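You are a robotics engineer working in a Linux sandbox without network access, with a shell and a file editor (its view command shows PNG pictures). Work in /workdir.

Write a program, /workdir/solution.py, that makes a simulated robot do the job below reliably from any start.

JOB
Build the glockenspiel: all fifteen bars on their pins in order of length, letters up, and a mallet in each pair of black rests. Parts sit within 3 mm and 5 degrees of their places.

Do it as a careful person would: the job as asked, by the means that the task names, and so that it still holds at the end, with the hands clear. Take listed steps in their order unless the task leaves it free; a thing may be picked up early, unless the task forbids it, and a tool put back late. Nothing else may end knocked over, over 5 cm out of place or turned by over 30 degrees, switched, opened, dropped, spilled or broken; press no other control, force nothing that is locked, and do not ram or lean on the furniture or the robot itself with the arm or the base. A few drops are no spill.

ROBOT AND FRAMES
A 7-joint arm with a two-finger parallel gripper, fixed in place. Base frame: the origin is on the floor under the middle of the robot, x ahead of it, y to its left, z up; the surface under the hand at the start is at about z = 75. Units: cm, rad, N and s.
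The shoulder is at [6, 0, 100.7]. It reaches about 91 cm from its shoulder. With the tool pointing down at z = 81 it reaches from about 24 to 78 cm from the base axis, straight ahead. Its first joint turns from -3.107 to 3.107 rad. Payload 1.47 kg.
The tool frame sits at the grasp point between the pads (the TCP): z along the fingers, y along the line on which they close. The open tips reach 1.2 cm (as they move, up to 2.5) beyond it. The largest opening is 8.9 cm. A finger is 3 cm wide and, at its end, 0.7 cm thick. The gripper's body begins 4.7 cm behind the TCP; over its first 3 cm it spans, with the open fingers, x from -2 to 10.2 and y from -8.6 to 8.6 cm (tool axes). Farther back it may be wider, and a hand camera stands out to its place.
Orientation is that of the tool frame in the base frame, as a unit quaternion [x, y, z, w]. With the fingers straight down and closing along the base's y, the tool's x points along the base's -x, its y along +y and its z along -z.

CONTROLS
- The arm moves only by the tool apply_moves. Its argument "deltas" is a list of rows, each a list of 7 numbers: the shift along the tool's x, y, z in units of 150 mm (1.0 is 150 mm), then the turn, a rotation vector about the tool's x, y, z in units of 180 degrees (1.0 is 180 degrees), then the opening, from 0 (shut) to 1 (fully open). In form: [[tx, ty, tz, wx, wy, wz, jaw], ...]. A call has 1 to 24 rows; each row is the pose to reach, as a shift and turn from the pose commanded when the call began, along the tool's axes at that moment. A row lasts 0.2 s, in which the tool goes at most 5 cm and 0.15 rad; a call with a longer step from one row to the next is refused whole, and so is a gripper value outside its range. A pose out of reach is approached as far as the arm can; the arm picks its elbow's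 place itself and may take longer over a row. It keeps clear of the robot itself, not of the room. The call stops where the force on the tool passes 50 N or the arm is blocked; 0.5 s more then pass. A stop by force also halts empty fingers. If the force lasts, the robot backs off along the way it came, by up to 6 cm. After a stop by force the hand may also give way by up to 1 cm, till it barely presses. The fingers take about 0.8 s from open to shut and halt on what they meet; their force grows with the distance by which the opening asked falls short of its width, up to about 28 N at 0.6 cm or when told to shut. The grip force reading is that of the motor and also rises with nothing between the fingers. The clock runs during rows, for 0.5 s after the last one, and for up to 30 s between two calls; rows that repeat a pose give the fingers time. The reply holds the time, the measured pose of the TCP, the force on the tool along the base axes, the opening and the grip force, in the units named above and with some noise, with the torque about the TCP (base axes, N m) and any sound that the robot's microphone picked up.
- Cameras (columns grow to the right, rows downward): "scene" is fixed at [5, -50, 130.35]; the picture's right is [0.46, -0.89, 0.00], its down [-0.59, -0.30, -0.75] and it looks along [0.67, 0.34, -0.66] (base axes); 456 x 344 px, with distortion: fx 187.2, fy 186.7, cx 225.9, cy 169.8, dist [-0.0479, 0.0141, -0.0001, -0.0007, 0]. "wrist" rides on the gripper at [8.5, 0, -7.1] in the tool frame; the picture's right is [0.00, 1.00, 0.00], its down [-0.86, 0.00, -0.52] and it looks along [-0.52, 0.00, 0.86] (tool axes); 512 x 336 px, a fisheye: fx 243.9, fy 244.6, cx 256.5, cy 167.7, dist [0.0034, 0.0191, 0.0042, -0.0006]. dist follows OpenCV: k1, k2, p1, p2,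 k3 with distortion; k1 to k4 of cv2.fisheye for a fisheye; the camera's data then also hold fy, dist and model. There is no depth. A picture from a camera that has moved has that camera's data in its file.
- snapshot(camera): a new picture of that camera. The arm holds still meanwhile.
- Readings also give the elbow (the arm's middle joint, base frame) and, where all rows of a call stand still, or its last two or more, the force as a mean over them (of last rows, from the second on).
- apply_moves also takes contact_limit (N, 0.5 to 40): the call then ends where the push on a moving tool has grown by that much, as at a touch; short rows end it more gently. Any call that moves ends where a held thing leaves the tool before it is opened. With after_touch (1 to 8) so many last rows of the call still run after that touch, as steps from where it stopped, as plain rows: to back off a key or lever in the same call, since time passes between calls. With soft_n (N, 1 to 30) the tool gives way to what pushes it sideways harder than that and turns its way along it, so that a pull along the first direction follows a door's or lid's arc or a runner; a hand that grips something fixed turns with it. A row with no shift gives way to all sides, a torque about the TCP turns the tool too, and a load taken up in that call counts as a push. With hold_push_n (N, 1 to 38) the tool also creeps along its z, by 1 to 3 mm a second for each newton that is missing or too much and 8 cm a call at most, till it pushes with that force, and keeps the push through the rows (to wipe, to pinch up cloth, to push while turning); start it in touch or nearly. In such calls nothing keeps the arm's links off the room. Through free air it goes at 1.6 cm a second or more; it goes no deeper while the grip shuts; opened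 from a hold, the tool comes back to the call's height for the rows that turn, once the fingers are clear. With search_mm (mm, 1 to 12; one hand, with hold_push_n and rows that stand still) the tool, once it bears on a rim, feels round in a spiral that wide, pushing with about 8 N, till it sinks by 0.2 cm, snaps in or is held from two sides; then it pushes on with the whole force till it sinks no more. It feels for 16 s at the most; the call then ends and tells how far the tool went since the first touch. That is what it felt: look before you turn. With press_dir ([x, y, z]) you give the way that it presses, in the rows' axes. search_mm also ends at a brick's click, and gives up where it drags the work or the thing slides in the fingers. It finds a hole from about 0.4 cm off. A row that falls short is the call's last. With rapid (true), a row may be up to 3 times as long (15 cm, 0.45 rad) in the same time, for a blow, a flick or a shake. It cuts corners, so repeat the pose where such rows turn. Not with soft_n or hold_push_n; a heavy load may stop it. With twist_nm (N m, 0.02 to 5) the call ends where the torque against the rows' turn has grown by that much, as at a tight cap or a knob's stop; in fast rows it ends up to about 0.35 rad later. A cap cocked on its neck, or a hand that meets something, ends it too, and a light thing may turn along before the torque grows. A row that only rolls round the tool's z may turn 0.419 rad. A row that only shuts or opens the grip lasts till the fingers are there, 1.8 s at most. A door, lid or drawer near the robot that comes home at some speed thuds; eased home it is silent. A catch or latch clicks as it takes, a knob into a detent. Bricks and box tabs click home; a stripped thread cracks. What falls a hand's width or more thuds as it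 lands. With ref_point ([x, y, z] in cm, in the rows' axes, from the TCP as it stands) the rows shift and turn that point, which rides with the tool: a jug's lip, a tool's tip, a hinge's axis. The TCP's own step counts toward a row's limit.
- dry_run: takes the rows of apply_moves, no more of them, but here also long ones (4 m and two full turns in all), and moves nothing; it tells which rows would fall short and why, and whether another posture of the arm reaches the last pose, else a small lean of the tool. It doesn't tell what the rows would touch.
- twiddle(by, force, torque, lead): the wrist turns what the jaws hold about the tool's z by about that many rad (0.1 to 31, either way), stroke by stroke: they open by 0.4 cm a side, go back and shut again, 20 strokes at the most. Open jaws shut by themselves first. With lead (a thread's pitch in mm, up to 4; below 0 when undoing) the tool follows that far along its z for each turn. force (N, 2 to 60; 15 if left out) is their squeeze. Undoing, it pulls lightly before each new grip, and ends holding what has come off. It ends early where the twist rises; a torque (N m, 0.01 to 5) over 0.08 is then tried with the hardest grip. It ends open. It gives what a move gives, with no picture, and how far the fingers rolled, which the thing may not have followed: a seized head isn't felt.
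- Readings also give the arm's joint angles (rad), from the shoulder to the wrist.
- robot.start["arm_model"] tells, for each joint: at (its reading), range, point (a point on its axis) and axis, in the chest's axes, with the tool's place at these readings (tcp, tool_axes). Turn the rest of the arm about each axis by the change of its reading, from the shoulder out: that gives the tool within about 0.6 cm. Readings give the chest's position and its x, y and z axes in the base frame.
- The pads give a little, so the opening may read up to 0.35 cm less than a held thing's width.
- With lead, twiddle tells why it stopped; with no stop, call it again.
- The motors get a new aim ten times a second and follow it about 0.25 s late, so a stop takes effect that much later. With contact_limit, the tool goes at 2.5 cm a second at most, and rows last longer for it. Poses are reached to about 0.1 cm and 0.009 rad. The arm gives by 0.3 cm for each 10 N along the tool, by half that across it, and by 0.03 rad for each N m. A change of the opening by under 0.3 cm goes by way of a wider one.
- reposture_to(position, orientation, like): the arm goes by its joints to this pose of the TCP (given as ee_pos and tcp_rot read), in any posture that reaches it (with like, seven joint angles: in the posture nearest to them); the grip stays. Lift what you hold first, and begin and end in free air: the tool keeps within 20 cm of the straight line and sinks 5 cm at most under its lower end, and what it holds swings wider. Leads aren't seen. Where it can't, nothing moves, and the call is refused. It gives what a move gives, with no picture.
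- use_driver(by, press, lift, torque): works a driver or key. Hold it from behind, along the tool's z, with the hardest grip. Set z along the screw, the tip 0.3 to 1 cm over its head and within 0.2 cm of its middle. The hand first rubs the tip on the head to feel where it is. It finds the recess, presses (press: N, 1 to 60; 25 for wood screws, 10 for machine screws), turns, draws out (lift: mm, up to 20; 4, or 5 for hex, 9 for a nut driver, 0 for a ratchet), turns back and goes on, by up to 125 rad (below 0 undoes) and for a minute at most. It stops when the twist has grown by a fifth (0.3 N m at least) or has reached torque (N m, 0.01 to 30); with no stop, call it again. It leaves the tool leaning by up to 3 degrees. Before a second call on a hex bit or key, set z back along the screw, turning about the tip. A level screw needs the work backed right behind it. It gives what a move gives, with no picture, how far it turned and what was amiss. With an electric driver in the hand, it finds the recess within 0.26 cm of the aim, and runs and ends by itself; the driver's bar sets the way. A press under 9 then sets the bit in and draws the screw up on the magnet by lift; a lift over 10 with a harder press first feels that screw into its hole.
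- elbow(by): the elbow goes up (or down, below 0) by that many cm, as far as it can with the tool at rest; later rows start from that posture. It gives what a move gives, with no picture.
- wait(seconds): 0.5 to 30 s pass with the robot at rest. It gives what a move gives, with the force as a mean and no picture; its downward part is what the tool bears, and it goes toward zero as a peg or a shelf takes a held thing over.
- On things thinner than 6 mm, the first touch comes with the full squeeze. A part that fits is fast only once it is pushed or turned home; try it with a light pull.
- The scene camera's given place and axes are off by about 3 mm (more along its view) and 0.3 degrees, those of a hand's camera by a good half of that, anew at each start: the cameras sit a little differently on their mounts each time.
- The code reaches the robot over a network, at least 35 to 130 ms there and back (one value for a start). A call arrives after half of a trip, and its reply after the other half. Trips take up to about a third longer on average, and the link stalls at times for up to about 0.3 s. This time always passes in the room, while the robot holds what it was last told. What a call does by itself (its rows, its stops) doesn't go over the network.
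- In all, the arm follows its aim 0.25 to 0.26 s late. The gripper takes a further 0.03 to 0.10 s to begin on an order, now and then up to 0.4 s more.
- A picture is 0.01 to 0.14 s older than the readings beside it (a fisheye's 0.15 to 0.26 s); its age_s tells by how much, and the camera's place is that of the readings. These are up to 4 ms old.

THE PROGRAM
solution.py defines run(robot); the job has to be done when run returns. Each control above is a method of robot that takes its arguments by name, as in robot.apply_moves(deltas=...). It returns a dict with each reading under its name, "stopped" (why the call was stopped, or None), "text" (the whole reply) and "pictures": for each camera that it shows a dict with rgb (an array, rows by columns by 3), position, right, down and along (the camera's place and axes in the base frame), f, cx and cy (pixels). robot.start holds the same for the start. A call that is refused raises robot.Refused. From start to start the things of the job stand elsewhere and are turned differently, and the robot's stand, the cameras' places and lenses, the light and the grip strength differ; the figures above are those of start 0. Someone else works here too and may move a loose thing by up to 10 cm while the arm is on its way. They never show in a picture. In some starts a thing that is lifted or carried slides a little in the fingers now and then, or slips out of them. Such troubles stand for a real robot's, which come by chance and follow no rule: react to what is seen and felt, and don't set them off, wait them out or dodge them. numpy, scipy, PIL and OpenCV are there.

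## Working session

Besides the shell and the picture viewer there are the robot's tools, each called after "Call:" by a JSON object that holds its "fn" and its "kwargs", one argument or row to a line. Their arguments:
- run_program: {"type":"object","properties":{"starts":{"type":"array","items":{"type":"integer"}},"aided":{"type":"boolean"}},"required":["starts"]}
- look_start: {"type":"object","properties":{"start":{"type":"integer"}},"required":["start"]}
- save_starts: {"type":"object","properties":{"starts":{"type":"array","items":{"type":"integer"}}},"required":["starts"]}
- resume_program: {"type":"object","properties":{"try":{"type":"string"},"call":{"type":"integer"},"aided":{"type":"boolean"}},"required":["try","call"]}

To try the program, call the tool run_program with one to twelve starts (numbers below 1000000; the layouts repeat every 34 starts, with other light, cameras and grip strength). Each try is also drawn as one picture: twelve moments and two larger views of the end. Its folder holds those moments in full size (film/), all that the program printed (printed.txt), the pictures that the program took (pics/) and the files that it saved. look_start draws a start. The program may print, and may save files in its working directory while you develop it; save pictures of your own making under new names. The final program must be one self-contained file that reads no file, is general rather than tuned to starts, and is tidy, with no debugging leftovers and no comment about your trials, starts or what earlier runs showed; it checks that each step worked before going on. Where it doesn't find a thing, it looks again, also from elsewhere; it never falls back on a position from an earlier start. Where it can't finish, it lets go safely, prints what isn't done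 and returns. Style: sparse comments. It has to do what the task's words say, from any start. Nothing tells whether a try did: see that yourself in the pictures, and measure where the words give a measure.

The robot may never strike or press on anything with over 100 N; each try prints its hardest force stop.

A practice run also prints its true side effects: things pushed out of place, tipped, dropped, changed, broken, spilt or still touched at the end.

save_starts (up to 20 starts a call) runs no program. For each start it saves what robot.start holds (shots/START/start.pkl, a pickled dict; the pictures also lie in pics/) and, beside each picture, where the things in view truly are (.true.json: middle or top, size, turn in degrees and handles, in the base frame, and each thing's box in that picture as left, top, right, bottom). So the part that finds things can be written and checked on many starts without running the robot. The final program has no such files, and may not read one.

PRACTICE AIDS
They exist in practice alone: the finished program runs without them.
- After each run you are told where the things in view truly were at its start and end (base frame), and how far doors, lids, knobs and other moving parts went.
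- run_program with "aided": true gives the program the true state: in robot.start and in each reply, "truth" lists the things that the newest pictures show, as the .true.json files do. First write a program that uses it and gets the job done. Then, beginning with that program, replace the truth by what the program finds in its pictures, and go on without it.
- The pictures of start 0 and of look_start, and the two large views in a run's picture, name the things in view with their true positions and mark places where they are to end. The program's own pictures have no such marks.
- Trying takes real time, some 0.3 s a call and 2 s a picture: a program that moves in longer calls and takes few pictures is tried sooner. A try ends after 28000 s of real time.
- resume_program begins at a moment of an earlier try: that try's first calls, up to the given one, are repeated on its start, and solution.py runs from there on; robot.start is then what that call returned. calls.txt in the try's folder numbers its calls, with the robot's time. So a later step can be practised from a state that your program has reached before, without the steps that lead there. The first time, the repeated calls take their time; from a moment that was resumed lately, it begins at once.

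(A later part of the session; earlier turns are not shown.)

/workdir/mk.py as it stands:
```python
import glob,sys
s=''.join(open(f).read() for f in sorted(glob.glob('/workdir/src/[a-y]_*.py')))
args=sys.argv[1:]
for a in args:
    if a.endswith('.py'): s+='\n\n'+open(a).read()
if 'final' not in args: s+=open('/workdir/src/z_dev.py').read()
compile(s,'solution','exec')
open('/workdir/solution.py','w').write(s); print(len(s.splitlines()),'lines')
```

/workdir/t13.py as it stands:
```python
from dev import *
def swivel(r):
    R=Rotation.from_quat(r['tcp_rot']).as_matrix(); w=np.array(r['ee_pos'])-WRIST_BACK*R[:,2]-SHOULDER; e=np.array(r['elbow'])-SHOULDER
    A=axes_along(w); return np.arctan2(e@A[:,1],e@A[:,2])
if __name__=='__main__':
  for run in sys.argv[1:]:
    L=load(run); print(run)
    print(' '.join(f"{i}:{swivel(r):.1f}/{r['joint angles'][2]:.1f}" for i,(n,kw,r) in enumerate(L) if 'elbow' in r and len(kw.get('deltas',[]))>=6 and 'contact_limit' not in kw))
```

```bash
cd /workdir; cat src/d_find.py
```

```text
def ground(centre, half, z, cell):
    """A square grid of points on a level plane; rows run along y, columns along x."""
    steps = np.arange(-half, half + cell / 2, cell)
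    x, y = np.meshgrid(centre[0] + steps, centre[1] + steps)
    return np.dstack([x, y, np.full_like(x, z)])


def blend(views, image, points):
    """The mean of image(view) at the points, with the nearer views counting for more."""
    total, weights = 0, 1e-9
    for view in views:
        pixels = view.project(points)
        weight = view.sample(view.clear, pixels) * (30 / np.linalg.norm(points - view.eye, axis=-1)) ** 3
        total, weights = total + weight * view.sample(image(view), pixels), weights + weight
    return (total / weights).astype(np.float32)


def at_height(eye, point, z):
    """Where the line of sight to the point passes through the heights z."""
    return eye + (point - eye) * ((np.asarray(z) - eye[2]) / (point[2] - eye[2]))[..., None]


def axes_along(direction):
    x = unit(direction)
    y = unit(np.cross(Z, x))
    return np.stack([x, y, np.cross(x, y)], axis=-1)


def find_frame(views, centre, half, yaws):
    """Matches the board, its rails and the mat around it; gives the score and the rough pose."""
    base, cell = DESK_Z + TRAY, 0.5
    layers = [(lambda v: v.wood, BOARD), (lambda v: np.maximum(v.felt, v.black) - v.wood, FELT),
              (lambda v: v.mat - v.wood, 0.5), (lambda v: v.black, FELT)]
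    maps = [blend(views, image, ground(centre, half + 23, base + z, cell)) for image, z in layers]
    best = (-1, None)
    for yaw in yaws:
        x, y, _ = np.moveaxis(ground(0 * X, 23, 0, cell) @ turn(yaw * Z), 2, 0)
        edge = np.maximum(np.abs(x + 0.5) - 9.5, np.abs(y) - 19.5)
        rail = np.abs(np.abs(x) - pin_offset(7 - y / PIN_PITCH))
        rest = np.min([np.hypot(x - p[0], y - p[1]) for p in Frame.RESTS], axis=0)
        zones = [(edge < -0.3) & (rail > 1.8), (edge < -0.5) & (rail < 0.6), (edge > 0.4) & (edge < 1.4), rest < 0.7]
        score = sum(share * cv2.matchTemplate(m, np.float32(zone / zone.sum()), cv2.TM_CCORR)
                    for m, zone, share in zip(maps, zones, (0.3, 0.3, 0.25, 0.15)))
        if score.max() > best[0]:
            place = ground(centre, half, base, cell).reshape(-1, 3)[score.argmax()]
            best = (score.max(), Frame(place, turn(yaw * Z)))
    return best


def metal_strips(view, known):
    """The two ends of each strip of metal in the picture that is about as long as a bar."""
    grid = ground(view.eye, 1.3 * (view.eye[2] - DESK_Z), DESK_Z + 2.5, 0.15)
    fresh = view.metal * view.clear
    for bar in known:
        cv2.fillConvexPoly(fresh, view.hull(bar.hull(0.15)), 0)
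    contours, _ = cv2.findContours(np.uint8(view.at(fresh, grid) > 0.5), cv2.RETR_EXTERNAL, cv2.CHAIN_APPROX_NONE)
    steps = np.arange(-190, 191)[:, None] * 0.1
    for contour in contours:
        corners = cv2.approxPolyDP(contour, 2.0, True)[:, 0]
        corners = grid[corners[:, 1], corners[:, 0]]
        for a, b in zip(corners, np.roll(corners, -1, axis=0)):
            if np.linalg.norm(b - a) < 2.5:
                continue
            along = unit(b - a)
            inward = np.cross(along, Z)
            line = (a + b) / 2 + inward + steps * along
            metal = view.at(view.metal, np.array([line - 0.6 * inward, line + 0.6 * inward])).max(axis=0) > 0.5
            metal[[0, -1]] = False
            ends = line[[190 - np.argmin(metal[190::-1]), 190 + np.argmin(metal[190:])]]
            if 7 < np.linalg.norm(ends[1] - ends[0]) < 21 and view.at(view.clear, ends).min() > 0.9:
                yield ends


def raise_bar(ends, eye, views):
    """Of the bars that look like this strip from eye, the one that suits all the views best."""
    heights = DESK_Z + np.arange(0.5, 8.5, 0.4)
    pairs = lattice(heights, heights)
    a, b = at_height(eye, ends[0], pairs[:, 0]), at_height(eye, ends[1], pairs[:, 1])
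    length, axes = np.linalg.norm(b - a, axis=1), axes_along(b - a)
    rim = [(s, side, 0, side) for s in np.linspace(-0.9, 0.9, 8) for side in (-1, 1)]
    rim = np.array(rim + [(side, s, side, 0) for s in (-0.6, -0.2, 0.2, 0.6) for side in (-1, 1)])
    x, y = axes[:, None, :, 0], axes[:, None, :, 1]
    points = (a + b)[:, None] / 2 + rim[:, :1] * (b - a)[:, None] / 2 + rim[:, 1:2] * y
    outward = rim[:, 2:3] * x + rim[:, 3:] * y
    score = -0.01 * np.abs(pairs - DESK_Z - 2.5).sum(axis=1) - (length < 7.3) - (length > 16.8)
    for view, gap in itertools.product(views, (0.2, 0.45)):
        if np.linalg.norm(ends.mean(axis=0) - view.eye) < 1.7 * (view.eye[2] - DESK_Z):
            inside, outside = (view.at(view.metal, points + side * gap * outward) for side in (-1, 1))
            score = score + (view.at(view.clear, points) * (inside - outside - 0.3)).mean(axis=1) / 2
    k = score.argmax()
    return Bar((a[k] + b[k]) / 2, axes[k], np.interp(-length[k], -LENGTHS, NOTES))


def near(part, views, limit=1.5):
    """The views that have the part well in sight."""
    return [v for v in views if v.at(v.clear, part.hull()).mean() > 0.3
            and np.linalg.norm(part.p - v.eye) < limit * (v.eye[2] - part.p[2])]


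def is_bar(bar, views):
    sides, *ends, holes = support(bar, views)
    return sides > 0.45 and holes > 0.65 and np.nansum(ends) > 0.7 and -0.7 < bar.note < 14.7


def find_bars(views, known=()):
    found = []
    for view in views:
        for ends in metal_strips(view, known):
            if any(np.abs(bar.local(at_height(view.eye, ends.mean(axis=0), bar.p[2])))[:2].max() < 1.2
                   for bar in found):
                continue
            bar = raise_bar(ends, view.eye, views)
            seen = near(bar, views)
            if seen:
                bar = fit(bar, seen, [1, 1, 0.7, 0.05, 0.1, 0.1, 1.5])
                if is_bar(bar, seen) and all(np.hypot(*(bar.p - other.p)[:2]) > 1.6 for other in [*found, *known]):
                    found.append(bar)
    return found


def glyph(letter):
    corners = np.array([[int(c) - 4 for c in pair] for pair in STROKES[letter].split()])
    image = np.zeros((141, 141), np.uint8)
    cv2.polylines(image, [np.int32(70 + corners * [10.5, -11.8])], False, 255, 20)
    return -np.float32(cv2.GaussianBlur(image, (0, 0), 7)[::5, ::5])


def read_bar(bar, view):
    """Names the bar by its size and letter and turns its x to the letter's top; also gives the likeness."""
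    steps = np.arange(-16, 17) * -0.05
    patch = view.at(view.light, bar.world(lattice(steps, steps, (0,)))).reshape(33, 33)
    best = None
    for note, flipped in itertools.product(NOTES, (0, 1)):
        letter = np.rot90(glyph(LETTERS[note % 7]), 2 * flipped).copy()
        likeness = cv2.matchTemplate(patch, letter, cv2.TM_CCOEFF_NORMED).max()
        merit = likeness - 0.08 * (note - bar.note) ** 2
        if best is None or merit > best[0]:
            best = merit, Bar(bar.p, bar.R @ turn(flipped * np.pi * Z), note), likeness
    return best[1:]


def red_balls(view):
    grid = ground(view.eye, 1.3 * (view.eye[2] - DESK_Z), DESK_Z + 2, 0.15)
    _, _, stats, centres = cv2.connectedComponentsWithStats(np.uint8(view.at(view.red * view.clear, grid) > 0.4))
    for (_, _, width, height, area), centre in zip(stats, centres):
        if 50 < area < 330 and area > 0.5 * max(width, height) ** 2:
            yield grid[0, 0] + 0.15 * np.r_[centre, 0]


def raise_mallet(ball, eye, views):
    """Finds the head's height, and from there the direction of a pale ridge as long as a shaft."""
    heads = at_height(eye, ball, DESK_Z + np.arange(0.7, 8.5, 0.15))
    ring = np.array([level(a) for a in np.arange(8) * np.pi / 4])
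    inside, outside = (blend(views, lambda v: v.red, heads[:, None] + r * ring) for r in (0.7, 1.3))
    head = heads[((inside - outside).mean(axis=1) - 0.01 * heads[:, 2]).argmax()]
    rises = (head[2] - DESK_Z - np.arange(0.4, 7, 0.6)) / SHAFT_LENGTH
    axes = axes_along(np.array([level(a) + rise * Z for a, rise in lattice(np.radians(np.arange(360)), rises)]))
    shafts = head - np.linspace(2, SHAFT_LENGTH - 0.7, 20)[:, None] * axes[:, None, :, 0]
    middle, left, right = (blend(views, lambda v: v.straw, shafts + s * axes[:, None, :, 1]) for s in (0, -0.7, 0.7))
    ridge = np.clip(middle - np.maximum(left, right), -3, 15)
    return Mallet(head, axes[ridge.mean(axis=1).argmax()])


def is_mallet(mallet, views):
    head, shaft = support(mallet, views)
    return head > 0.55 and shaft > 0.25


def find_mallets(views):
    found = []
    for view in views:
        for ball in red_balls(view):
            if any(np.linalg.norm(at_height(view.eye, ball, m.p[2]) - m.p) < 1.2 for m in found):
                continue
            seen = [v for v in views if np.linalg.norm(ball - v.eye) < 1.7 * (v.eye[2] - ball[2])]
            mallet = raise_mallet(ball, view.eye, seen or [view])
            seen = near(mallet, views)
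            if seen:
                mallet = fit(mallet, seen, [1, 1, 0.5, 0, 0.04, 0.05, 0], spans=(5, 3.5, 2.5, 2))
                if is_mallet(mallet, seen) and all(np.linalg.norm(mallet.p - m.p) > 1.2 for m in found):
                    found.append(mallet)
    return found


def clutter(view, mallet, back, aside):
    """How uneven the ground is where the fingers would come down on both sides of the shaft."""
    prints = [lattice(np.linspace(-1.8, 1.8, 19) - back, aside + side * np.linspace(1.0, 2.3, 8), (0,))
              for side in (-1, 1)]
    return view.at(view.mat, mallet.world(np.array(prints))).std(axis=1).sum()
```

```bash
cd /workdir; cat src/e_hand.py src/z_dev.py
```

```text
def tool(yaw, lean=(0.0, 0.0)):
    """Tool axes with the camera's side toward yaw and the fingers leaning from straight down by lean."""
    return turn([lean[1], -lean[0], 0]) @ turn(yaw * Z) @ np.diag([1.0, -1, -1])


def azimuth(p):
    return heading(p - SHOULDER)


def radius(p):
    return np.linalg.norm((p - SHOULDER)[:2])


def coordinates(p, R):
    lean = unit(R[:2, 2]) * np.arccos(np.clip(-R[2, 2], -1, 1))
    yaw = heading(turn([-lean[1], lean[0], 0]) @ R[:, 0])
    return np.r_[p, azimuth(p) + wrap(yaw - azimuth(p)), lean]


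def spare_reach(p, R):
    arm = p - WRIST_BACK * R[:, 2] - SHOULDER
    along = arm @ R[:, 2]
    return ARM_SPAN - np.hypot(along, np.linalg.norm(arm - along * R[:, 2]) - WRIST_SIDE)


def lowest_tip(p, R):
    return p[2] + TIP * R[2, 2] - FINGER_HALF * abs(R[2, 0])


class Setback(Exception):
    """A step has failed, and the scene must be looked at afresh."""


class Hand:
    """Moves the tool in the base frame and keeps track of the commanded pose."""

    def __init__(self, robot):
        self.robot, self.reply = robot, robot.start
        self.aim = coordinates(self.p, self.R)
        self.astray = True
        self.jaw = 1.0
        self.mount = np.zeros(6)

    @property
    def p(self):
        return np.array(self.reply["ee_pos"], float)

    @property
    def R(self):
        return Rotation.from_quat(self.reply["tcp_rot"]).as_matrix()

    @property
    def opening(self):
        return self.reply["opening"]

    @property
    def pose(self):
        return self.aim[:3], tool(self.aim[3], self.aim[4:])

    def call(self, control, **arguments):
        try:
            self.reply = getattr(self.robot, control)(**arguments)
        except self.robot.Refused as refusal:
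            raise Setback(refusal)

    def send(self, path, options):
        axes = self.pose[1]
        turns = Rotation.from_matrix([axes.T @ tool(q[3], q[4:]) for q in path]).as_rotvec()
        rows = np.c_[(path[:, :3] - self.aim[:3]) @ axes / 15, turns / np.pi, np.full(len(path), self.jaw)]
        self.call("apply_moves", deltas=rows.tolist(), **options)
        knots = np.vstack([self.aim, path])
        line = np.vstack([np.linspace(a, b, 100) for a, b in zip(knots, knots[1:])])
        gap = line - coordinates(self.p, self.R)
        gap = np.linalg.norm(np.c_[gap[:, :3], 10 * wrap(gap[:, 3:])], axis=1)
        k = gap.argmin() if self.reply["stopped"] else -1
        short = "out of reach" in self.reply["text"] or gap[k] > 1.2
        self.aim = coordinates(self.p, self.R) if short else line[k]
        if short or gap[k] > 0.6: note("  gap", gap[k], short, self.reply["stopped"], self.reply["joint angles"])
        arrived = not (short or self.reply["stopped"])
        self.astray |= not arrived
        return arrived

    def follow(self, poses, opening=None, step=4.0, settle=0, **options):
        """Passes through the poses (position, axes), as far as they are in reach; False if it was stopped."""
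        if opening is not None:
            self.jaw = min((opening + 0.15) / 9.4, 1.0) if opening else 0.0
        path = [self.aim]
        for p, R in poses:
            goal = coordinates(p, R)
            change = goal - path[-1]
            count = np.ceil(max(1, np.linalg.norm(change[:3]) / step, np.linalg.norm(change[3:]) / 0.135))
            path += list(np.linspace(path[-1], goal, int(count) + 1)[1:])
        path = np.array(path[1:] + [path[-1]] * settle)
        for q in path:
            q[:3] -= 1.1 * max(0.2 - spare_reach(q[:3], tool(q[3], q[4:])), 0) * level(azimuth(q[:3]))
        return all(self.send(path[first:first + 22], options) for first in range(0, len(path), 22))

    def unwind(self):
        """Sets all joints afresh, high over the desk, with the elbow on top."""
        self.rise_to(HIGH)
        angle = np.clip(azimuth(self.p), -0.4, 0.9)
        p, R = SHOULDER + 42 * level(angle) + 2 * Z, tool(angle)
        self.follow([(p, self.pose[1])])
        if self.p[2] < HIGH:
            raise Setback("the arm is stuck")
        self.call("reposture_to", position=p.tolist(), orientation=Rotation.from_matrix(R).as_quat().tolist(),
                  like=[angle, 0, 0, 1.9, 0, 1.4, 0])
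        self.astray = bool(self.reply["stopped"])
        self.aim = coordinates(self.p, self.R) if self.astray else coordinates(p, R)
        note("  unwound", self.p - p, self.reply["joint angles"])

    def mind_elbow(self):
        """Unwinds the arm if the elbow has wandered sideways, or a stop has left the commanded pose in doubt."""
        aside = axes_along(self.p - WRIST_BACK * self.R[:, 2] - SHOULDER)[:, 1]
        if self.astray or abs((self.reply["elbow"] - SHOULDER) @ aside) > 17 or abs(self.reply["joint angles"][2]) > 1.4:
            self.unwind()

    def travel(self, p, R, height, opening=None, settle=2):
        """Goes up to at least that height, across, and down to the pose."""
        here, axes = self.pose
        legs = [(np.r_[here[:2], height], axes)] if here[2] < height - 0.1 else []
        legs += [(np.r_[p[:2], height], R)] if p[2] < height - 0.1 else []
        if not self.follow(legs + [(p, R)], opening, settle=settle):
            raise Setback(self.reply["stopped"] or "the arm fell short")

    def lower(self, p, R, force):
        """Goes down to the pose, the last bit slowly; False if it touched something first."""
        top = min(1.35, self.aim[2] - p[2])
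        return self.follow([(p + h * Z, R) for h in np.linspace(top, 0, 10)], contact_limit=force)

    def rise_to(self, z):
        p, R = self.pose
        if p[2] < z:
            self.follow([(np.r_[p[:2], z], R)])

    def grip(self, opening):
        self.follow([self.pose], opening)

    def relative(self, part):
        return part.carried(-self.R.T @ self.p, self.R.T)

    def look(self):
        picture = self.robot.snapshot(camera="wrist")["pictures"]["wrist"]
        return View(picture, self.p, self.R, self.opening, self.mount)


import pickle as _pickle, traceback as _tb


class _Recorder:
    def __init__(self, robot):
        self._r, self.start, self.Refused, self.log = robot, robot.start, robot.Refused, []
        self._keep("start", {}, robot.start)

    def _keep(self, name, kw, reply):
        reply = dict(reply)
        reply["pictures"] = {c: {**p, "rgb": cv2.imencode(".png", np.asarray(p["rgb"]))[1]}
                             for c, p in reply.get("pictures", {}).items()}
        self.log.append((name, kw, reply))

    def __getattr__(self, name):
        def call(**kw):
            reply = getattr(self._r, name)(**kw)
            self._keep(name, kw, reply)
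            return reply
        return call


_run = run
_print = print


def print(*args):
    _print(*args)
    note("!!", *args)


_NOTES = []
np.set_printoptions(precision=2, suppress=True, linewidth=250, legacy="1.25")


def note(*args):
    text = " ".join(f"{a:.2f}" if isinstance(a, (float, np.floating)) else str(a) for a in args)
    _NOTES.append(f"{len(_REC.log) - 1:4d} {text}")


def run(robot):
    rec = _Recorder(robot)
    globals()["_REC"] = rec
    try:
        _run(rec)
    finally:
        open("notes.txt", "w").write("\n".join(_NOTES) + "\n")
        _pickle.dump(rec.log, open("log.pkl", "wb"))
```

```bash
cd /workdir; cat src/f_job.py
```

```text
def note(*args):
    pass


def tool_for(held, target):
    """The tool's pose that brings the held part (in the tool's frame) to the target's pose."""
    R = target.R @ held.R.T
    return target.p - R @ held.p, R


def straightened(part):
    """Takes a part that is level to within the error of measurement as exactly level."""
    return type(part)(part.p, turn(heading(part.R[:, 0]) * Z), part.note) if part.R[2, 2] > 0.998 else part


def bar_grasp(bar, way=1, offset=0.0):
    """The pose for gripping a bar, pitched as little as the reach allows."""
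    outward = np.sign(bar.R[:, 0] @ level(azimuth(bar.p)))
    for pitch in np.arange(0, 0.21, 0.04):
        R = bar.R @ turn(-outward * pitch * Y) @ np.diag([way, -way, -1.0])
        depth = BAR_THICK + 0.25 - FINGER_HALF * np.sin(pitch)
        p = bar.world(offset * X - depth * Z) - TIP * R[:, 2]
        if spare_reach(p, R) > 1.0:
            break
    return p, R


def mallet_grasp(mallet, back=7.0, aside=0.0):
    """The pose for gripping the shaft that far behind the head."""
    p = mallet.world(np.array([-back, aside, 0])) + (TIP - 0.5) * Z
    return np.r_[p[:2], max(p[2], DESK_Z + TIP + 0.1)], tool(heading(mallet.R[:, 0]))


def hook_pose(edge, away):
    """The pose in which the fingers, leaning outward, reach just over and behind an edge."""
    for lean in np.arange(0.5, 1.15, 0.02):
        R = tool(heading(away), lean * away[:2])
        p = edge + 0.5 * (np.tan(lean) * away - Z) - TIP * R[:, 2] + FINGER_HALF * R[:, 0]
        if spare_reach(p, R) > 1.0:
            return p, R
    raise Setback("a part is out of reach")


class Builder:
    def __init__(self, robot):
        self.hand = Hand(robot)
        self.frame = None
        self.seated, self.rested = set(), {}
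        self.bars, self.mallets = [], []
        self.picked_at = None
        self.failures = []

    @property
    def cruise(self):
        return self.frame.p[2] + PIN_TOP + 4.3

    @property
    def outward(self):
        return self.frame.R[:, 0] * np.sign(self.frame.R[:, 0] @ (self.frame.p - SHOULDER))

    def height_for(self, p):
        """The travel height: low over the tray, high where other things may stand."""
        x, y, _ = self.frame.local(p)
        return self.cruise if abs(x) < 18 and abs(y) < 45 else HIGH

    def look_from(self, eye, yaw):
        R = tool(yaw, 0.3 * level(yaw)[:2])
        p = eye - R @ CAMERA
        p += max(32 - radius(p), 0) * level(azimuth(p))
        self.hand.mind_elbow()
        self.hand.travel(p, R, HIGH, opening=9)
        return self.hand.look()

    def locate_frame(self):
        views = []
        for angle, distance in ((0, 54), (0.8, 54), (0.4, 44), (-0.7, 54), (1.5, 54), (0.4, 64), (-1.4, 54)):
            views.append(self.look_from(np.r_[SHOULDER[:2], 112] + distance * level(angle), angle))
            if len(views) > 1:
                score, frame = find_frame(views, 30 * X, 70, np.radians(np.arange(0, 360, 4)))
                if score > 0.4:
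                    self.frame = fit(frame, views, [1, 1, 0, 0, 0, 0.05, 0])
                    if self.calibrate():
                        return
        self.frame = None
        raise Setback("the frame was not found")

    def calibrate(self):
        """Fits the frame and the camera's mounting error to close views from all sides."""
        yaw, aside, views = heading(self.outward), np.cross(Z, self.outward), []
        for place, spin, tilt in ((9, 0, 0.3), (6, 1.5, 0), (-9, 0, -0.3), (-6, -1.5, 0), (0, -1.3, 0.4)):
            R = tool(yaw + spin, tilt * level(yaw + spin)[:2])
            self.hand.travel(self.frame.p + place * aside + 11.5 * Z, R, self.cruise)
            views.append(self.hand.look())
        self.frame = fit(self.frame, views, [1, 1, 0.3, 0, 0, 0.1, 0], (12, 8, 6, 4, 2.5, 2), self.hand.mount)
        note("frame", self.frame.p, self.hand.mount, support(self.frame, views))
        return support(self.frame, views)[0] > 0.7

    def survey(self, sweep):
        """Looks over the whole tray and sorts the parts into placed and loose ones."""
        out, aside = self.outward, np.cross(Z, self.outward)
        places = np.array([(5, -38), (5, -19), (18, -13), (5, 0), (18, 13), (5, 19), (5, 38)], float)
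        places += [(0, 0), (-7, 6), (9, -6), (0, 10)][sweep % 4]
        eyes = [self.frame.p + x * out + y * aside + 33 * Z for x, y in places]
        eyes = eyes if (self.hand.p - self.frame.p) @ aside < 0 else eyes[::-1]
        views = [self.look_from(eye, heading(out)) for eye in eyes]
        self.follow_frame(views)
        self.seated = {n for n in NOTES if self.is_seated(n, views)}
        self.rested = {side: way for side, way in CRADLES if self.head_offset(side, way, views).max() < 0.5
                       and (side in self.rested or self.is_rested(side, way))}
        heads = [self.frame.cradle(*rest).p for rest in self.rested.items()]
        self.bars = self.in_turn(find_bars(views, [self.frame.seat(n) for n in self.seated]))
        self.mallets = self.in_turn(m for m in find_mallets(views) if all(np.linalg.norm(m.p - p) > 1.2 for p in heads))
        note("survey", self.frame.p, support(self.frame, views), sorted(self.seated), self.rested,
             np.array([b.note for b in self.bars]), [(m.p, self.frame.local(m.p)) for m in self.mallets])

    def in_turn(self, parts):
        """The parts around the tray: those that gave trouble last, else the nearest to the frame first."""
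        def rank(part):
            failed = sum(np.linalg.norm(part.p - p) < 2 for p in self.failures)
            return failed, np.linalg.norm(part.p - self.frame.p)

        return sorted((part for part in parts if (np.abs(self.frame.local(part.p)) < (36, 58, 8)).all()), key=rank)

    def follow_frame(self, views):
        """Keeps up with the frame in case it has been moved."""
        freedom = [0.5, 0.5, 0, 0, 0, 0.03, 0]
        yaws = heading(self.frame.R[:, 0]) + np.radians(np.arange(-40, 41, 2))
        rough = find_frame(views, self.frame.p, 12, yaws)[1]
        rough.p[2] = self.frame.p[2]
        frames = [fit(frame, views, freedom, (4, 2.5, 2)) for frame in (self.frame, rough)]
        self.frame = max(frames, key=lambda frame: np.nansum(support(frame, views)))

    def is_seated(self, number, views):
        seat = self.frame.seat(number)
        views = near(seat, views, 1.45)
        if not views:
            return False
        bar = fit(seat, views, [0.1, 0.1, 0.2, 0.01, 0.02, 0.02, 0], (3, 2))
        sides, *ends, holes = support(bar, views)
        if sides > 0.2: note("  seat", number, seat.local(bar.p), support(bar, views))
        return sides > 0.6 and holes > 0.45 and np.nansum(ends) > 0.6 and np.abs(bar.hull() - seat.hull()).max() < 0.3

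    def head_offset(self, side, way, views):
        """How far a mallet's head is from this place, along and across the shaft and in height."""
        place = self.frame.cradle(side, way)
        views = near(place, views) or views
        mallet = fit(place, views, [0.5, 0.1, 0.1, 0, 0, 0, 0])
        note("  rested", place.local(mallet.p), support(mallet, views))
        found = support(mallet, views)[0] > 0.25 and blend(views, lambda v: v.red, mallet.p[None] + 0.3 * Z)[0] > 0.3
        return np.abs(place.local(mallet.p)) if found else np.full(3, np.inf)

    def is_rested(self, side, way):
        """Looks from above for the head in its place and the pale shaft between the prongs of both rests."""
        p, R = mallet_grasp(self.frame.cradle(side, way))
        self.hand.travel(p + 4 * Z, R, self.cruise, settle=0)
        self.hand.follow([self.hand.pose], 4.4, settle=2)
        view = self.hand.look()
        rests = lattice((side * REST_X,), REST_Y, (REST_TOP - 0.1,))[:, None]
        left, middle, right = (view.at(view.light, self.frame.world(rests + np.outer(np.linspace(*span, 7), X))).min(axis=1)
                               for span in ((-0.9, -0.4), (-0.15, 0.15), (0.4, 0.9)))
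        placed = (self.head_offset(side, way, [view]) < (0.22, 0.3, 0.3)).all()
        note("  prongs", left, middle, right)
        return placed and (middle > 1.7 * np.maximum(left, right)).all()

    def inspect(self, bar, p, R):
        """Measures and reads a bar from close by; it has to be about where it was last seen."""
        self.hand.mind_elbow()
        self.hand.travel(p, R, self.height_for(bar.p), opening=4.4)
        view = self.hand.look()
        seen = fit(bar, [view], [1, 1, 0.4, 0.01, 0.01, 0.1, 1], (14, 8, 4, 2.5, 2))
        note("  inspect", seen.p, bar.local(seen.p), seen.note, support(seen, [view]))
        if not is_bar(seen, [view]):
            raise Setback("a bar is not where it was")
        seen, likeness = read_bar(seen, view)
        seen = fit(seen, [view], [0.3, 0.3, 0.3, 0.01, 0.02, 0.03, 0], (4, 3, 2))
        note("bar", seen.note, likeness, seen.p, heading(seen.R[:, 0]), support(seen, [view]), self.hand.reply["t"])
        if likeness < 0.5 or seen.note in self.seated or not is_bar(seen, [view]):
            raise Setback("a bar's letter cannot be read")
        return straightened(seen)

    def study(self, mallet):
        """Measures a loose mallet from two places, which gives its height and slope too."""
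        p, R = mallet_grasp(mallet, 6.0)
        aside = mallet.R[:, 1] * np.sign((mallet.R[:, 1] @ level(azimuth(p))) * (40 - radius(p)))
        views = []
        self.hand.mind_elbow()
        for shift, height in ((6, self.height_for(p)), (0, self.cruise)):
            self.hand.travel(p + shift * aside + 8 * Z, R, height, opening=4.4)
            views.append(self.hand.look())
        for seen in find_mallets(views):
            note("mallet", seen.p, seen.R[:, 0], mallet.local(seen.p), support(seen, views), self.hand.reply["t"])
            if np.linalg.norm(seen.p - mallet.p) < 3 and seen.R[:, 0] @ mallet.R[:, 0] > 0.95:
                for place in (self.frame.cradle(*cradle) for cradle in CRADLES):
                    if (np.abs(place.local(seen.p)) < (2.5, 0.25, 0.3)).all() and seen.R[:, 0] @ place.R[:, 0] > 0.99:
                        seen = Mallet(seen.p, place.R)
                return seen, views[1]
        raise Setback("a mallet is not where it was")

    def draw_in(self, part, grasp, middle, half):
        """Slides a part that is too far to grip crosswise toward the robot; middle is on its top."""
        away = level(heading(part.R[:, 1] * np.sign(part.R[:, 1] @ (part.p - SHOULDER))))
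        for distance in np.arange(1, 20, 0.5):
            if spare_reach(*grasp(part.carried((1 - distance) * away))) > 1.0:
                break
        else:
            raise Setback("a part cannot be drawn into reach")
        edge = middle + half * away
        p, R = hook_pose(edge + 0.7 * away, away)
        self.hand.travel(p + 2 * Z, R, p[2] + 2, opening=1.6, settle=0)
        stroke = [hook_pose(edge - d * away, away) for d in np.linspace(0, distance, 6)]
        drawn = self.hand.lower(p, R, 5) and self.hand.follow(stroke, step=1, contact_limit=12)
        note("  drawn", drawn, distance, self.hand.aim, self.hand.p, self.hand.reply["stopped"])
        p, R = self.hand.pose
        self.hand.follow([(p + 0.5 * away, R), (p + 0.5 * away + 4 * Z, R)])
        if not drawn:
            raise Setback("a part could not be drawn in")
        return part.carried(-distance * away)

    def nudge(self, mallet, view):
        """Rolls a mallet by its head away from what keeps the fingers off its shaft."""
        side = min((-1, 1), key=lambda s: sum(clutter(view, mallet, 4, s * step) for step in (1, 2, 3)))
        p, R = mallet.p + (TIP + 0.5) * Z, tool(heading(mallet.R[:, 0]))
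        push = side * mallet.R[:, 1]
        self.hand.travel(p + 2 * Z, R, p[2] + 2, opening=2.4, settle=0)
        if not self.hand.lower(p, R, 4):
            self.hand.rise_to(self.hand.p[2] + 0.08)
        self.hand.follow([(self.hand.aim[:3] + 2.5 * push, R)], step=0.5, contact_limit=6)
        note("  nudged", side, self.hand.p - p, self.hand.reply["stopped"])
        moved = mallet.carried((self.hand.p - p) * [1, 1, 0])
        self.hand.rise_to(self.cruise)
        return moved

    def pick(self, part, grasps, opening, width, slack):
        """Grips the part at the first pose that the fingers get to, if any; gives the part in the tool's frame."""
        for p, R in grasps:
            self.hand.travel(p + 2.5 * Z, R, p[2] + 2.5, opening, settle=0)
            if self.hand.lower(p, R, 4):
                break
            note("  touched", self.hand.p - p, self.hand.reply["force"])
            if self.hand.p[2] - p[2] < slack:
                self.hand.rise_to(self.hand.p[2] + 0.08)
                break
        else:
            return None
        self.hand.grip(0)
        self.picked_at = self.hand.pose
        note("  gripped", self.hand.opening, self.hand.p - p)
        if abs(self.hand.opening - width + 0.1) > 0.35:
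            raise Setback("the grip missed")
        held = self.hand.relative(part)
        forward = unit(held.R[:, 0] * [1, 0, 1])
        up = np.cross(forward, Y) * np.sign(np.cross(forward, Y) @ held.R[:, 2])
        return type(part)(held.p * [1, 0, 1], np.array([forward, np.cross(up, forward), up]).T, part.note)

    def in_hand(self, held, view, freedom):
        """Measures the held part, which may have slid or tilted between the fingers."""
        if held.p[0] > HEAD_IN_SIGHT:
            return held.carried(self.hand.p, self.hand.R)
        pinch, best = (TIP - 0.5) * Z, (0, None)
        for shift, pitch in lattice((0, -0.6, 0.6, -1.2, 1.2, -2, 2), (0, -0.12, 0.12, -0.25, 0.25)):
            guess = held.carried(-pinch).carried(pinch + shift * X, turn(pitch * Y))
            part = fit(guess.carried(self.hand.p, self.hand.R), [view], freedom, (10, 6, 4, 2.5, 2))
            best = max(best, (part.fitness(view), part), key=lambda entry: entry[0])
            if best[0] > 0.85:
                break
        note("  in hand", best[0], held.p, best[1] and self.hand.relative(best[1]).p, best[1] and support(best[1], [view]), shift, pitch)
        if best[0] < 0.6:
            raise Setback("the held part is not as expected")
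        return best[1]

    def align(self, held, target, freedom):
        """Hovers over target(), measures part and frame in one picture, and gives the pose to go down to."""
        for _ in range(3):
            p, R = tool_for(held, target())
            self.hand.travel(p + 3.3 * Z, R, self.height_for(self.hand.p))
            view = self.hand.look()
            part = self.in_hand(held, view, freedom)
            view.block(part.hull())
            frame = fit(self.frame, [view], [0.2, 0.2, 0, 0, 0, 0.005, 0], (8, 4, 2.5, 2))
            note("  frame", self.frame.local(frame.p), support(frame, [view]))
            if not support(frame, [view])[0] > 0.55:
                raise Setback("the frame is not where it was")
            self.frame, held = frame, self.hand.relative(part)
            goal, axes = tool_for(held, target())
            note("  correction", goal - p, Rotation.from_matrix(axes @ R.T).as_rotvec(), self.hand.p - self.hand.aim[:3])
            if np.linalg.norm(goal - p) < 0.8 and np.abs(axes - R).max() < 0.06:
                break
        return held, goal, axes

    def let_go(self, opening):
        self.hand.grip(opening)
        self.picked_at = None
        p, R = self.hand.pose
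        self.hand.travel(np.r_[p[:2], self.cruise], R, self.cruise)

    def fetch_bar(self, bar):
        bar = straightened(bar)
        if spare_reach(*bar_grasp(bar)) < 1.0:
            away = level(azimuth(bar.p))
            bar = self.inspect(bar, bar.p - 6 * away + 7 * Z, tool(heading(away), 0.6 * away[:2]))
            bar = self.draw_in(bar, bar_grasp, bar.p, BAR_HALF)
        p, R = bar_grasp(bar, np.sign(bar.R[:, 0] @ (bar.p - SHOULDER)))
        bar = self.inspect(bar, p + 5.5 * Z, R)
        places = (bar, self.frame.seat(bar.note))
        way = min((1, -1), key=lambda w: max(abs(wrap(heading(w * b.R[:, 0]) - azimuth(b.p))) for b in places))
        grasps = [bar_grasp(bar, way, share * (bar.half - 1)) for share in (0, 0.4, -0.4, 0.8, -0.8)]
        held = self.pick(bar, [grasp for grasp in grasps if spare_reach(*grasp) > 0.3], 3.2, 2 * BAR_HALF, 0.5)
        if not held:
            raise Setback("a bar cannot be gripped")
        return held

    def seat_bar(self, held):
        number = held.note
        floor = self.frame.p[2] + FELT + 0.1 + BAR_THICK * bool(self.seated & {number - 1, number + 1})
        for shift in (0 * X, 0 * X, Y, -Y, X, -X):
            held, p, R = self.align(held, lambda: self.frame.seat(number), [0.5, 0.05, 0.15, 0.01, 0.05, 0.02, 0])
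            p = p + 0.15 * self.frame.R @ shift
            self.hand.lower(p + max(0.05, floor - lowest_tip(p, R)) * Z, R, 7)
            note("  lowered", self.hand.p - p, self.hand.reply["stopped"], self.hand.reply["force"])
            if self.hand.p[2] - p[2] < PIN_TOP - FELT - 0.3:
                break
        else:
            raise Setback("a bar does not go on its pins")
        self.let_go(2.6)
        if not self.is_seated(number, [self.hand.look()]):
            raise Setback("a bar is not down on its pins")
        self.seated.add(number)

    def fetch_mallet(self, mallet):
        for attempt in range(4):
            mallet, view = self.study(mallet)
            if spare_reach(*mallet_grasp(mallet)) < 1.0:
                mallet = self.draw_in(mallet, mallet_grasp, mallet.world(SHAFT_R * Z - 7 * X), SHAFT_R)
                continue
            costs = {(back, aside): clutter(view, mallet, back, aside) + 0.01 * abs(back - 7) + 0.1 * abs(aside)
                     + 0.15 * (back > HEAD_IN_SIGHT) for back, aside in lattice((5, 6, 7, 8.2, 10.5, 13), (0, -0.3, 0.3))}
            lying = mallet.p[2] < DESK_Z + TRAY + HEAD_R + 0.3
            choices = [c for c in sorted(costs, key=costs.get)[:3] if costs[c] < 0.3 or attempt or not lying]
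            note("  choices", [(c, round(costs[c], 2)) for c in sorted(costs, key=costs.get)[:3]])
            held = self.pick(mallet, [mallet_grasp(mallet, *choice) for choice in choices], 1.6, 2 * SHAFT_R, 0.3)
            if held:
                return held
            mallet = self.nudge(mallet, view)
        raise Setback("a mallet cannot be gripped")

    def rest_mallet(self, held):
        way = 1 if self.hand.R @ held.R[:, 0] @ self.frame.R[:, 1] > 0 else -1
        side = min({-1, 1} - set(self.rested), key=lambda s: radius(self.frame.cradle(s, way).p))
        for _ in range(3):
            held, p, R = self.align(held, lambda: self.frame.cradle(side, way), [0.7, 0.1, 0.15, 0, 0.02, 0, 0])
            self.hand.lower(p, R, 3)
            note("  lowered", self.hand.p - p, self.hand.reply["stopped"], self.hand.reply["force"])
            if self.hand.p[2] - p[2] < REST_TOP - REST_FLOOR - 0.15:
                break
        else:
            raise Setback("a mallet does not go into its rests")
        self.let_go(1.6)
        if not self.is_rested(side, way):
            raise Setback("a mallet does not lie right")
        self.rested[side] = way

    def empty_hand(self):
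        """Puts what is still held back where it came from, and takes the hand up."""
        with contextlib.suppress(Setback):
            if self.picked_at and self.hand.opening > 0.3:
                p, R = self.picked_at
                self.hand.rise_to(self.cruise)
                self.hand.mind_elbow()
                self.hand.travel(p + 4 * Z, R, self.height_for(p), settle=0)
                self.hand.lower(p, R, 3)
        with contextlib.suppress(Setback):
            self.hand.grip(self.hand.opening + 0.9)
            self.picked_at = None
            self.hand.rise_to(HIGH)

    def missing(self):
        bars = [f"the {LENGTHS[n]:.1f} cm bar {LETTERS[n % 7]}" for n in NOTES if n not in self.seated]
        return bars + ["a mallet"] * (2 - len(self.rested))

    def place_loose_parts(self, desperate):
        for bar in self.bars:
            if len(self.seated) < len(NOTES):
                self.failures.append(bar.p)
                self.seat_bar(self.fetch_bar(bar))
                self.failures.pop()
        for mallet in self.mallets:
            if len(self.rested) < 2 and (len(self.seated) == len(NOTES) or desperate):
                self.failures.append(mallet.p)
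                self.rest_mallet(self.fetch_mallet(mallet))
                self.failures.pop()

    def build(self):
        idle, fewest = 0, len(self.missing())
        while idle < 7:
            try:
                if self.frame is None:
                    self.locate_frame()
                self.survey(idle)
                if not self.missing():
                    return
                self.place_loose_parts(idle > 3)
            except Setback as setback:
                print("Setback:", setback)
                self.empty_hand()
            idle = 0 if len(self.missing()) < fewest else idle + 1
            fewest = min(fewest, len(self.missing()))


def run(robot):
    builder = Builder(robot)
    builder.build()
    missing = builder.missing()
    print("Not in place: " + ", ".join(missing) if missing else "The glockenspiel is built.")
```

```bash
cd /workdir; python mk.py; cat rep.py; cat show.py; ls runs
```

```text
1144 lines
import sys,re,glob
from dev import *
from t13 import swivel
ims=[]
for d in sorted(glob.glob(f'/workdir/runs/{sys.argv[1]}_start*'),key=lambda d:int(d.split('start')[-1])):
    N=open(d+'/notes.txt').read().splitlines(); s=int(d.split('start')[-1])
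    sv=[l for l in N if ' survey ' in l]
    L=pickle.load(open(d+'/log.pkl','rb')); M=[r for n,k,r in L[4:] if 'elbow' in r]
    rested=[re.search(r'\[(.*?)\]',l).group(1).split()[0] for l,m in zip(N,N[1:]) if '  rested' in l and 'prongs' in m]
    c=lambda w: sum(w in l for l in N)
    print(s,f'L{s%34} t={M[-1]["t"]:.0f} surv',len(sv),'drawn',c('drawn True'),'touch',c('touched'),'stops',sum('lowered' in l and 'None' not in l for l in N),'axial',*rested,'elb',c('  elbow'),'unw',c('unwound'),'gap',c('  gap'),f'swiv {max(abs(swivel(r)) for r in M):.1f}')
    for l in N:
        if '!!' in l and 'is built' not in l: print('    ',l[:150])
    if len(sys.argv)>2 and sv:
        i=int(sv[-1].split()[0]); P=[r['pictures']['wrist']['rgb'] for n,k,r in L[:i+1] if n=='snapshot']
        im=bgr(cv2.imdecode(P[-4],1))[10:230,60:452].copy(); cv2.putText(im,str(s),(5,20),0,.7,(255,255,255),2); ims.append(im)
if ims: sheet(ims,4)
import sys
from dev import *
ims=[]
for a in sys.argv[1:]:
    run,idx=a.split(':'); L=load(run)
    for i in idx.split(','):
        i=int(i)
        while L[i][0]!='snapshot': i-=1
        im=bgr(L[i][2]['pictures']['wrist']['rgb']); cv2.putText(im,f'{run[4:]}:{i}',(5,330),0,.5,(255,255,255),1); ims.append(im)
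sheet(ims,3)
002_start1
005_start0
006_start0
007_start0
008_start0
008_start1
008_start10
008_start14
008_start16
008_start17
008_start19
008_start2
008_start4
008_start5
008_start6
008_start9
009_start1
009_start11
009_start15
009_start16
009_start17
009_start2
009_start4
009_start5
009_start7
009_start9
010_start0
011_start1
011_start2
011_start4
011_start5
011_start7
011_start9
012_start36
012_start38
012_start41
012_start51
013_start35
013_start37
013_start39
013_start40
013_start43
013_start44
013_start45
013_start48
013_start49
013_start50
```

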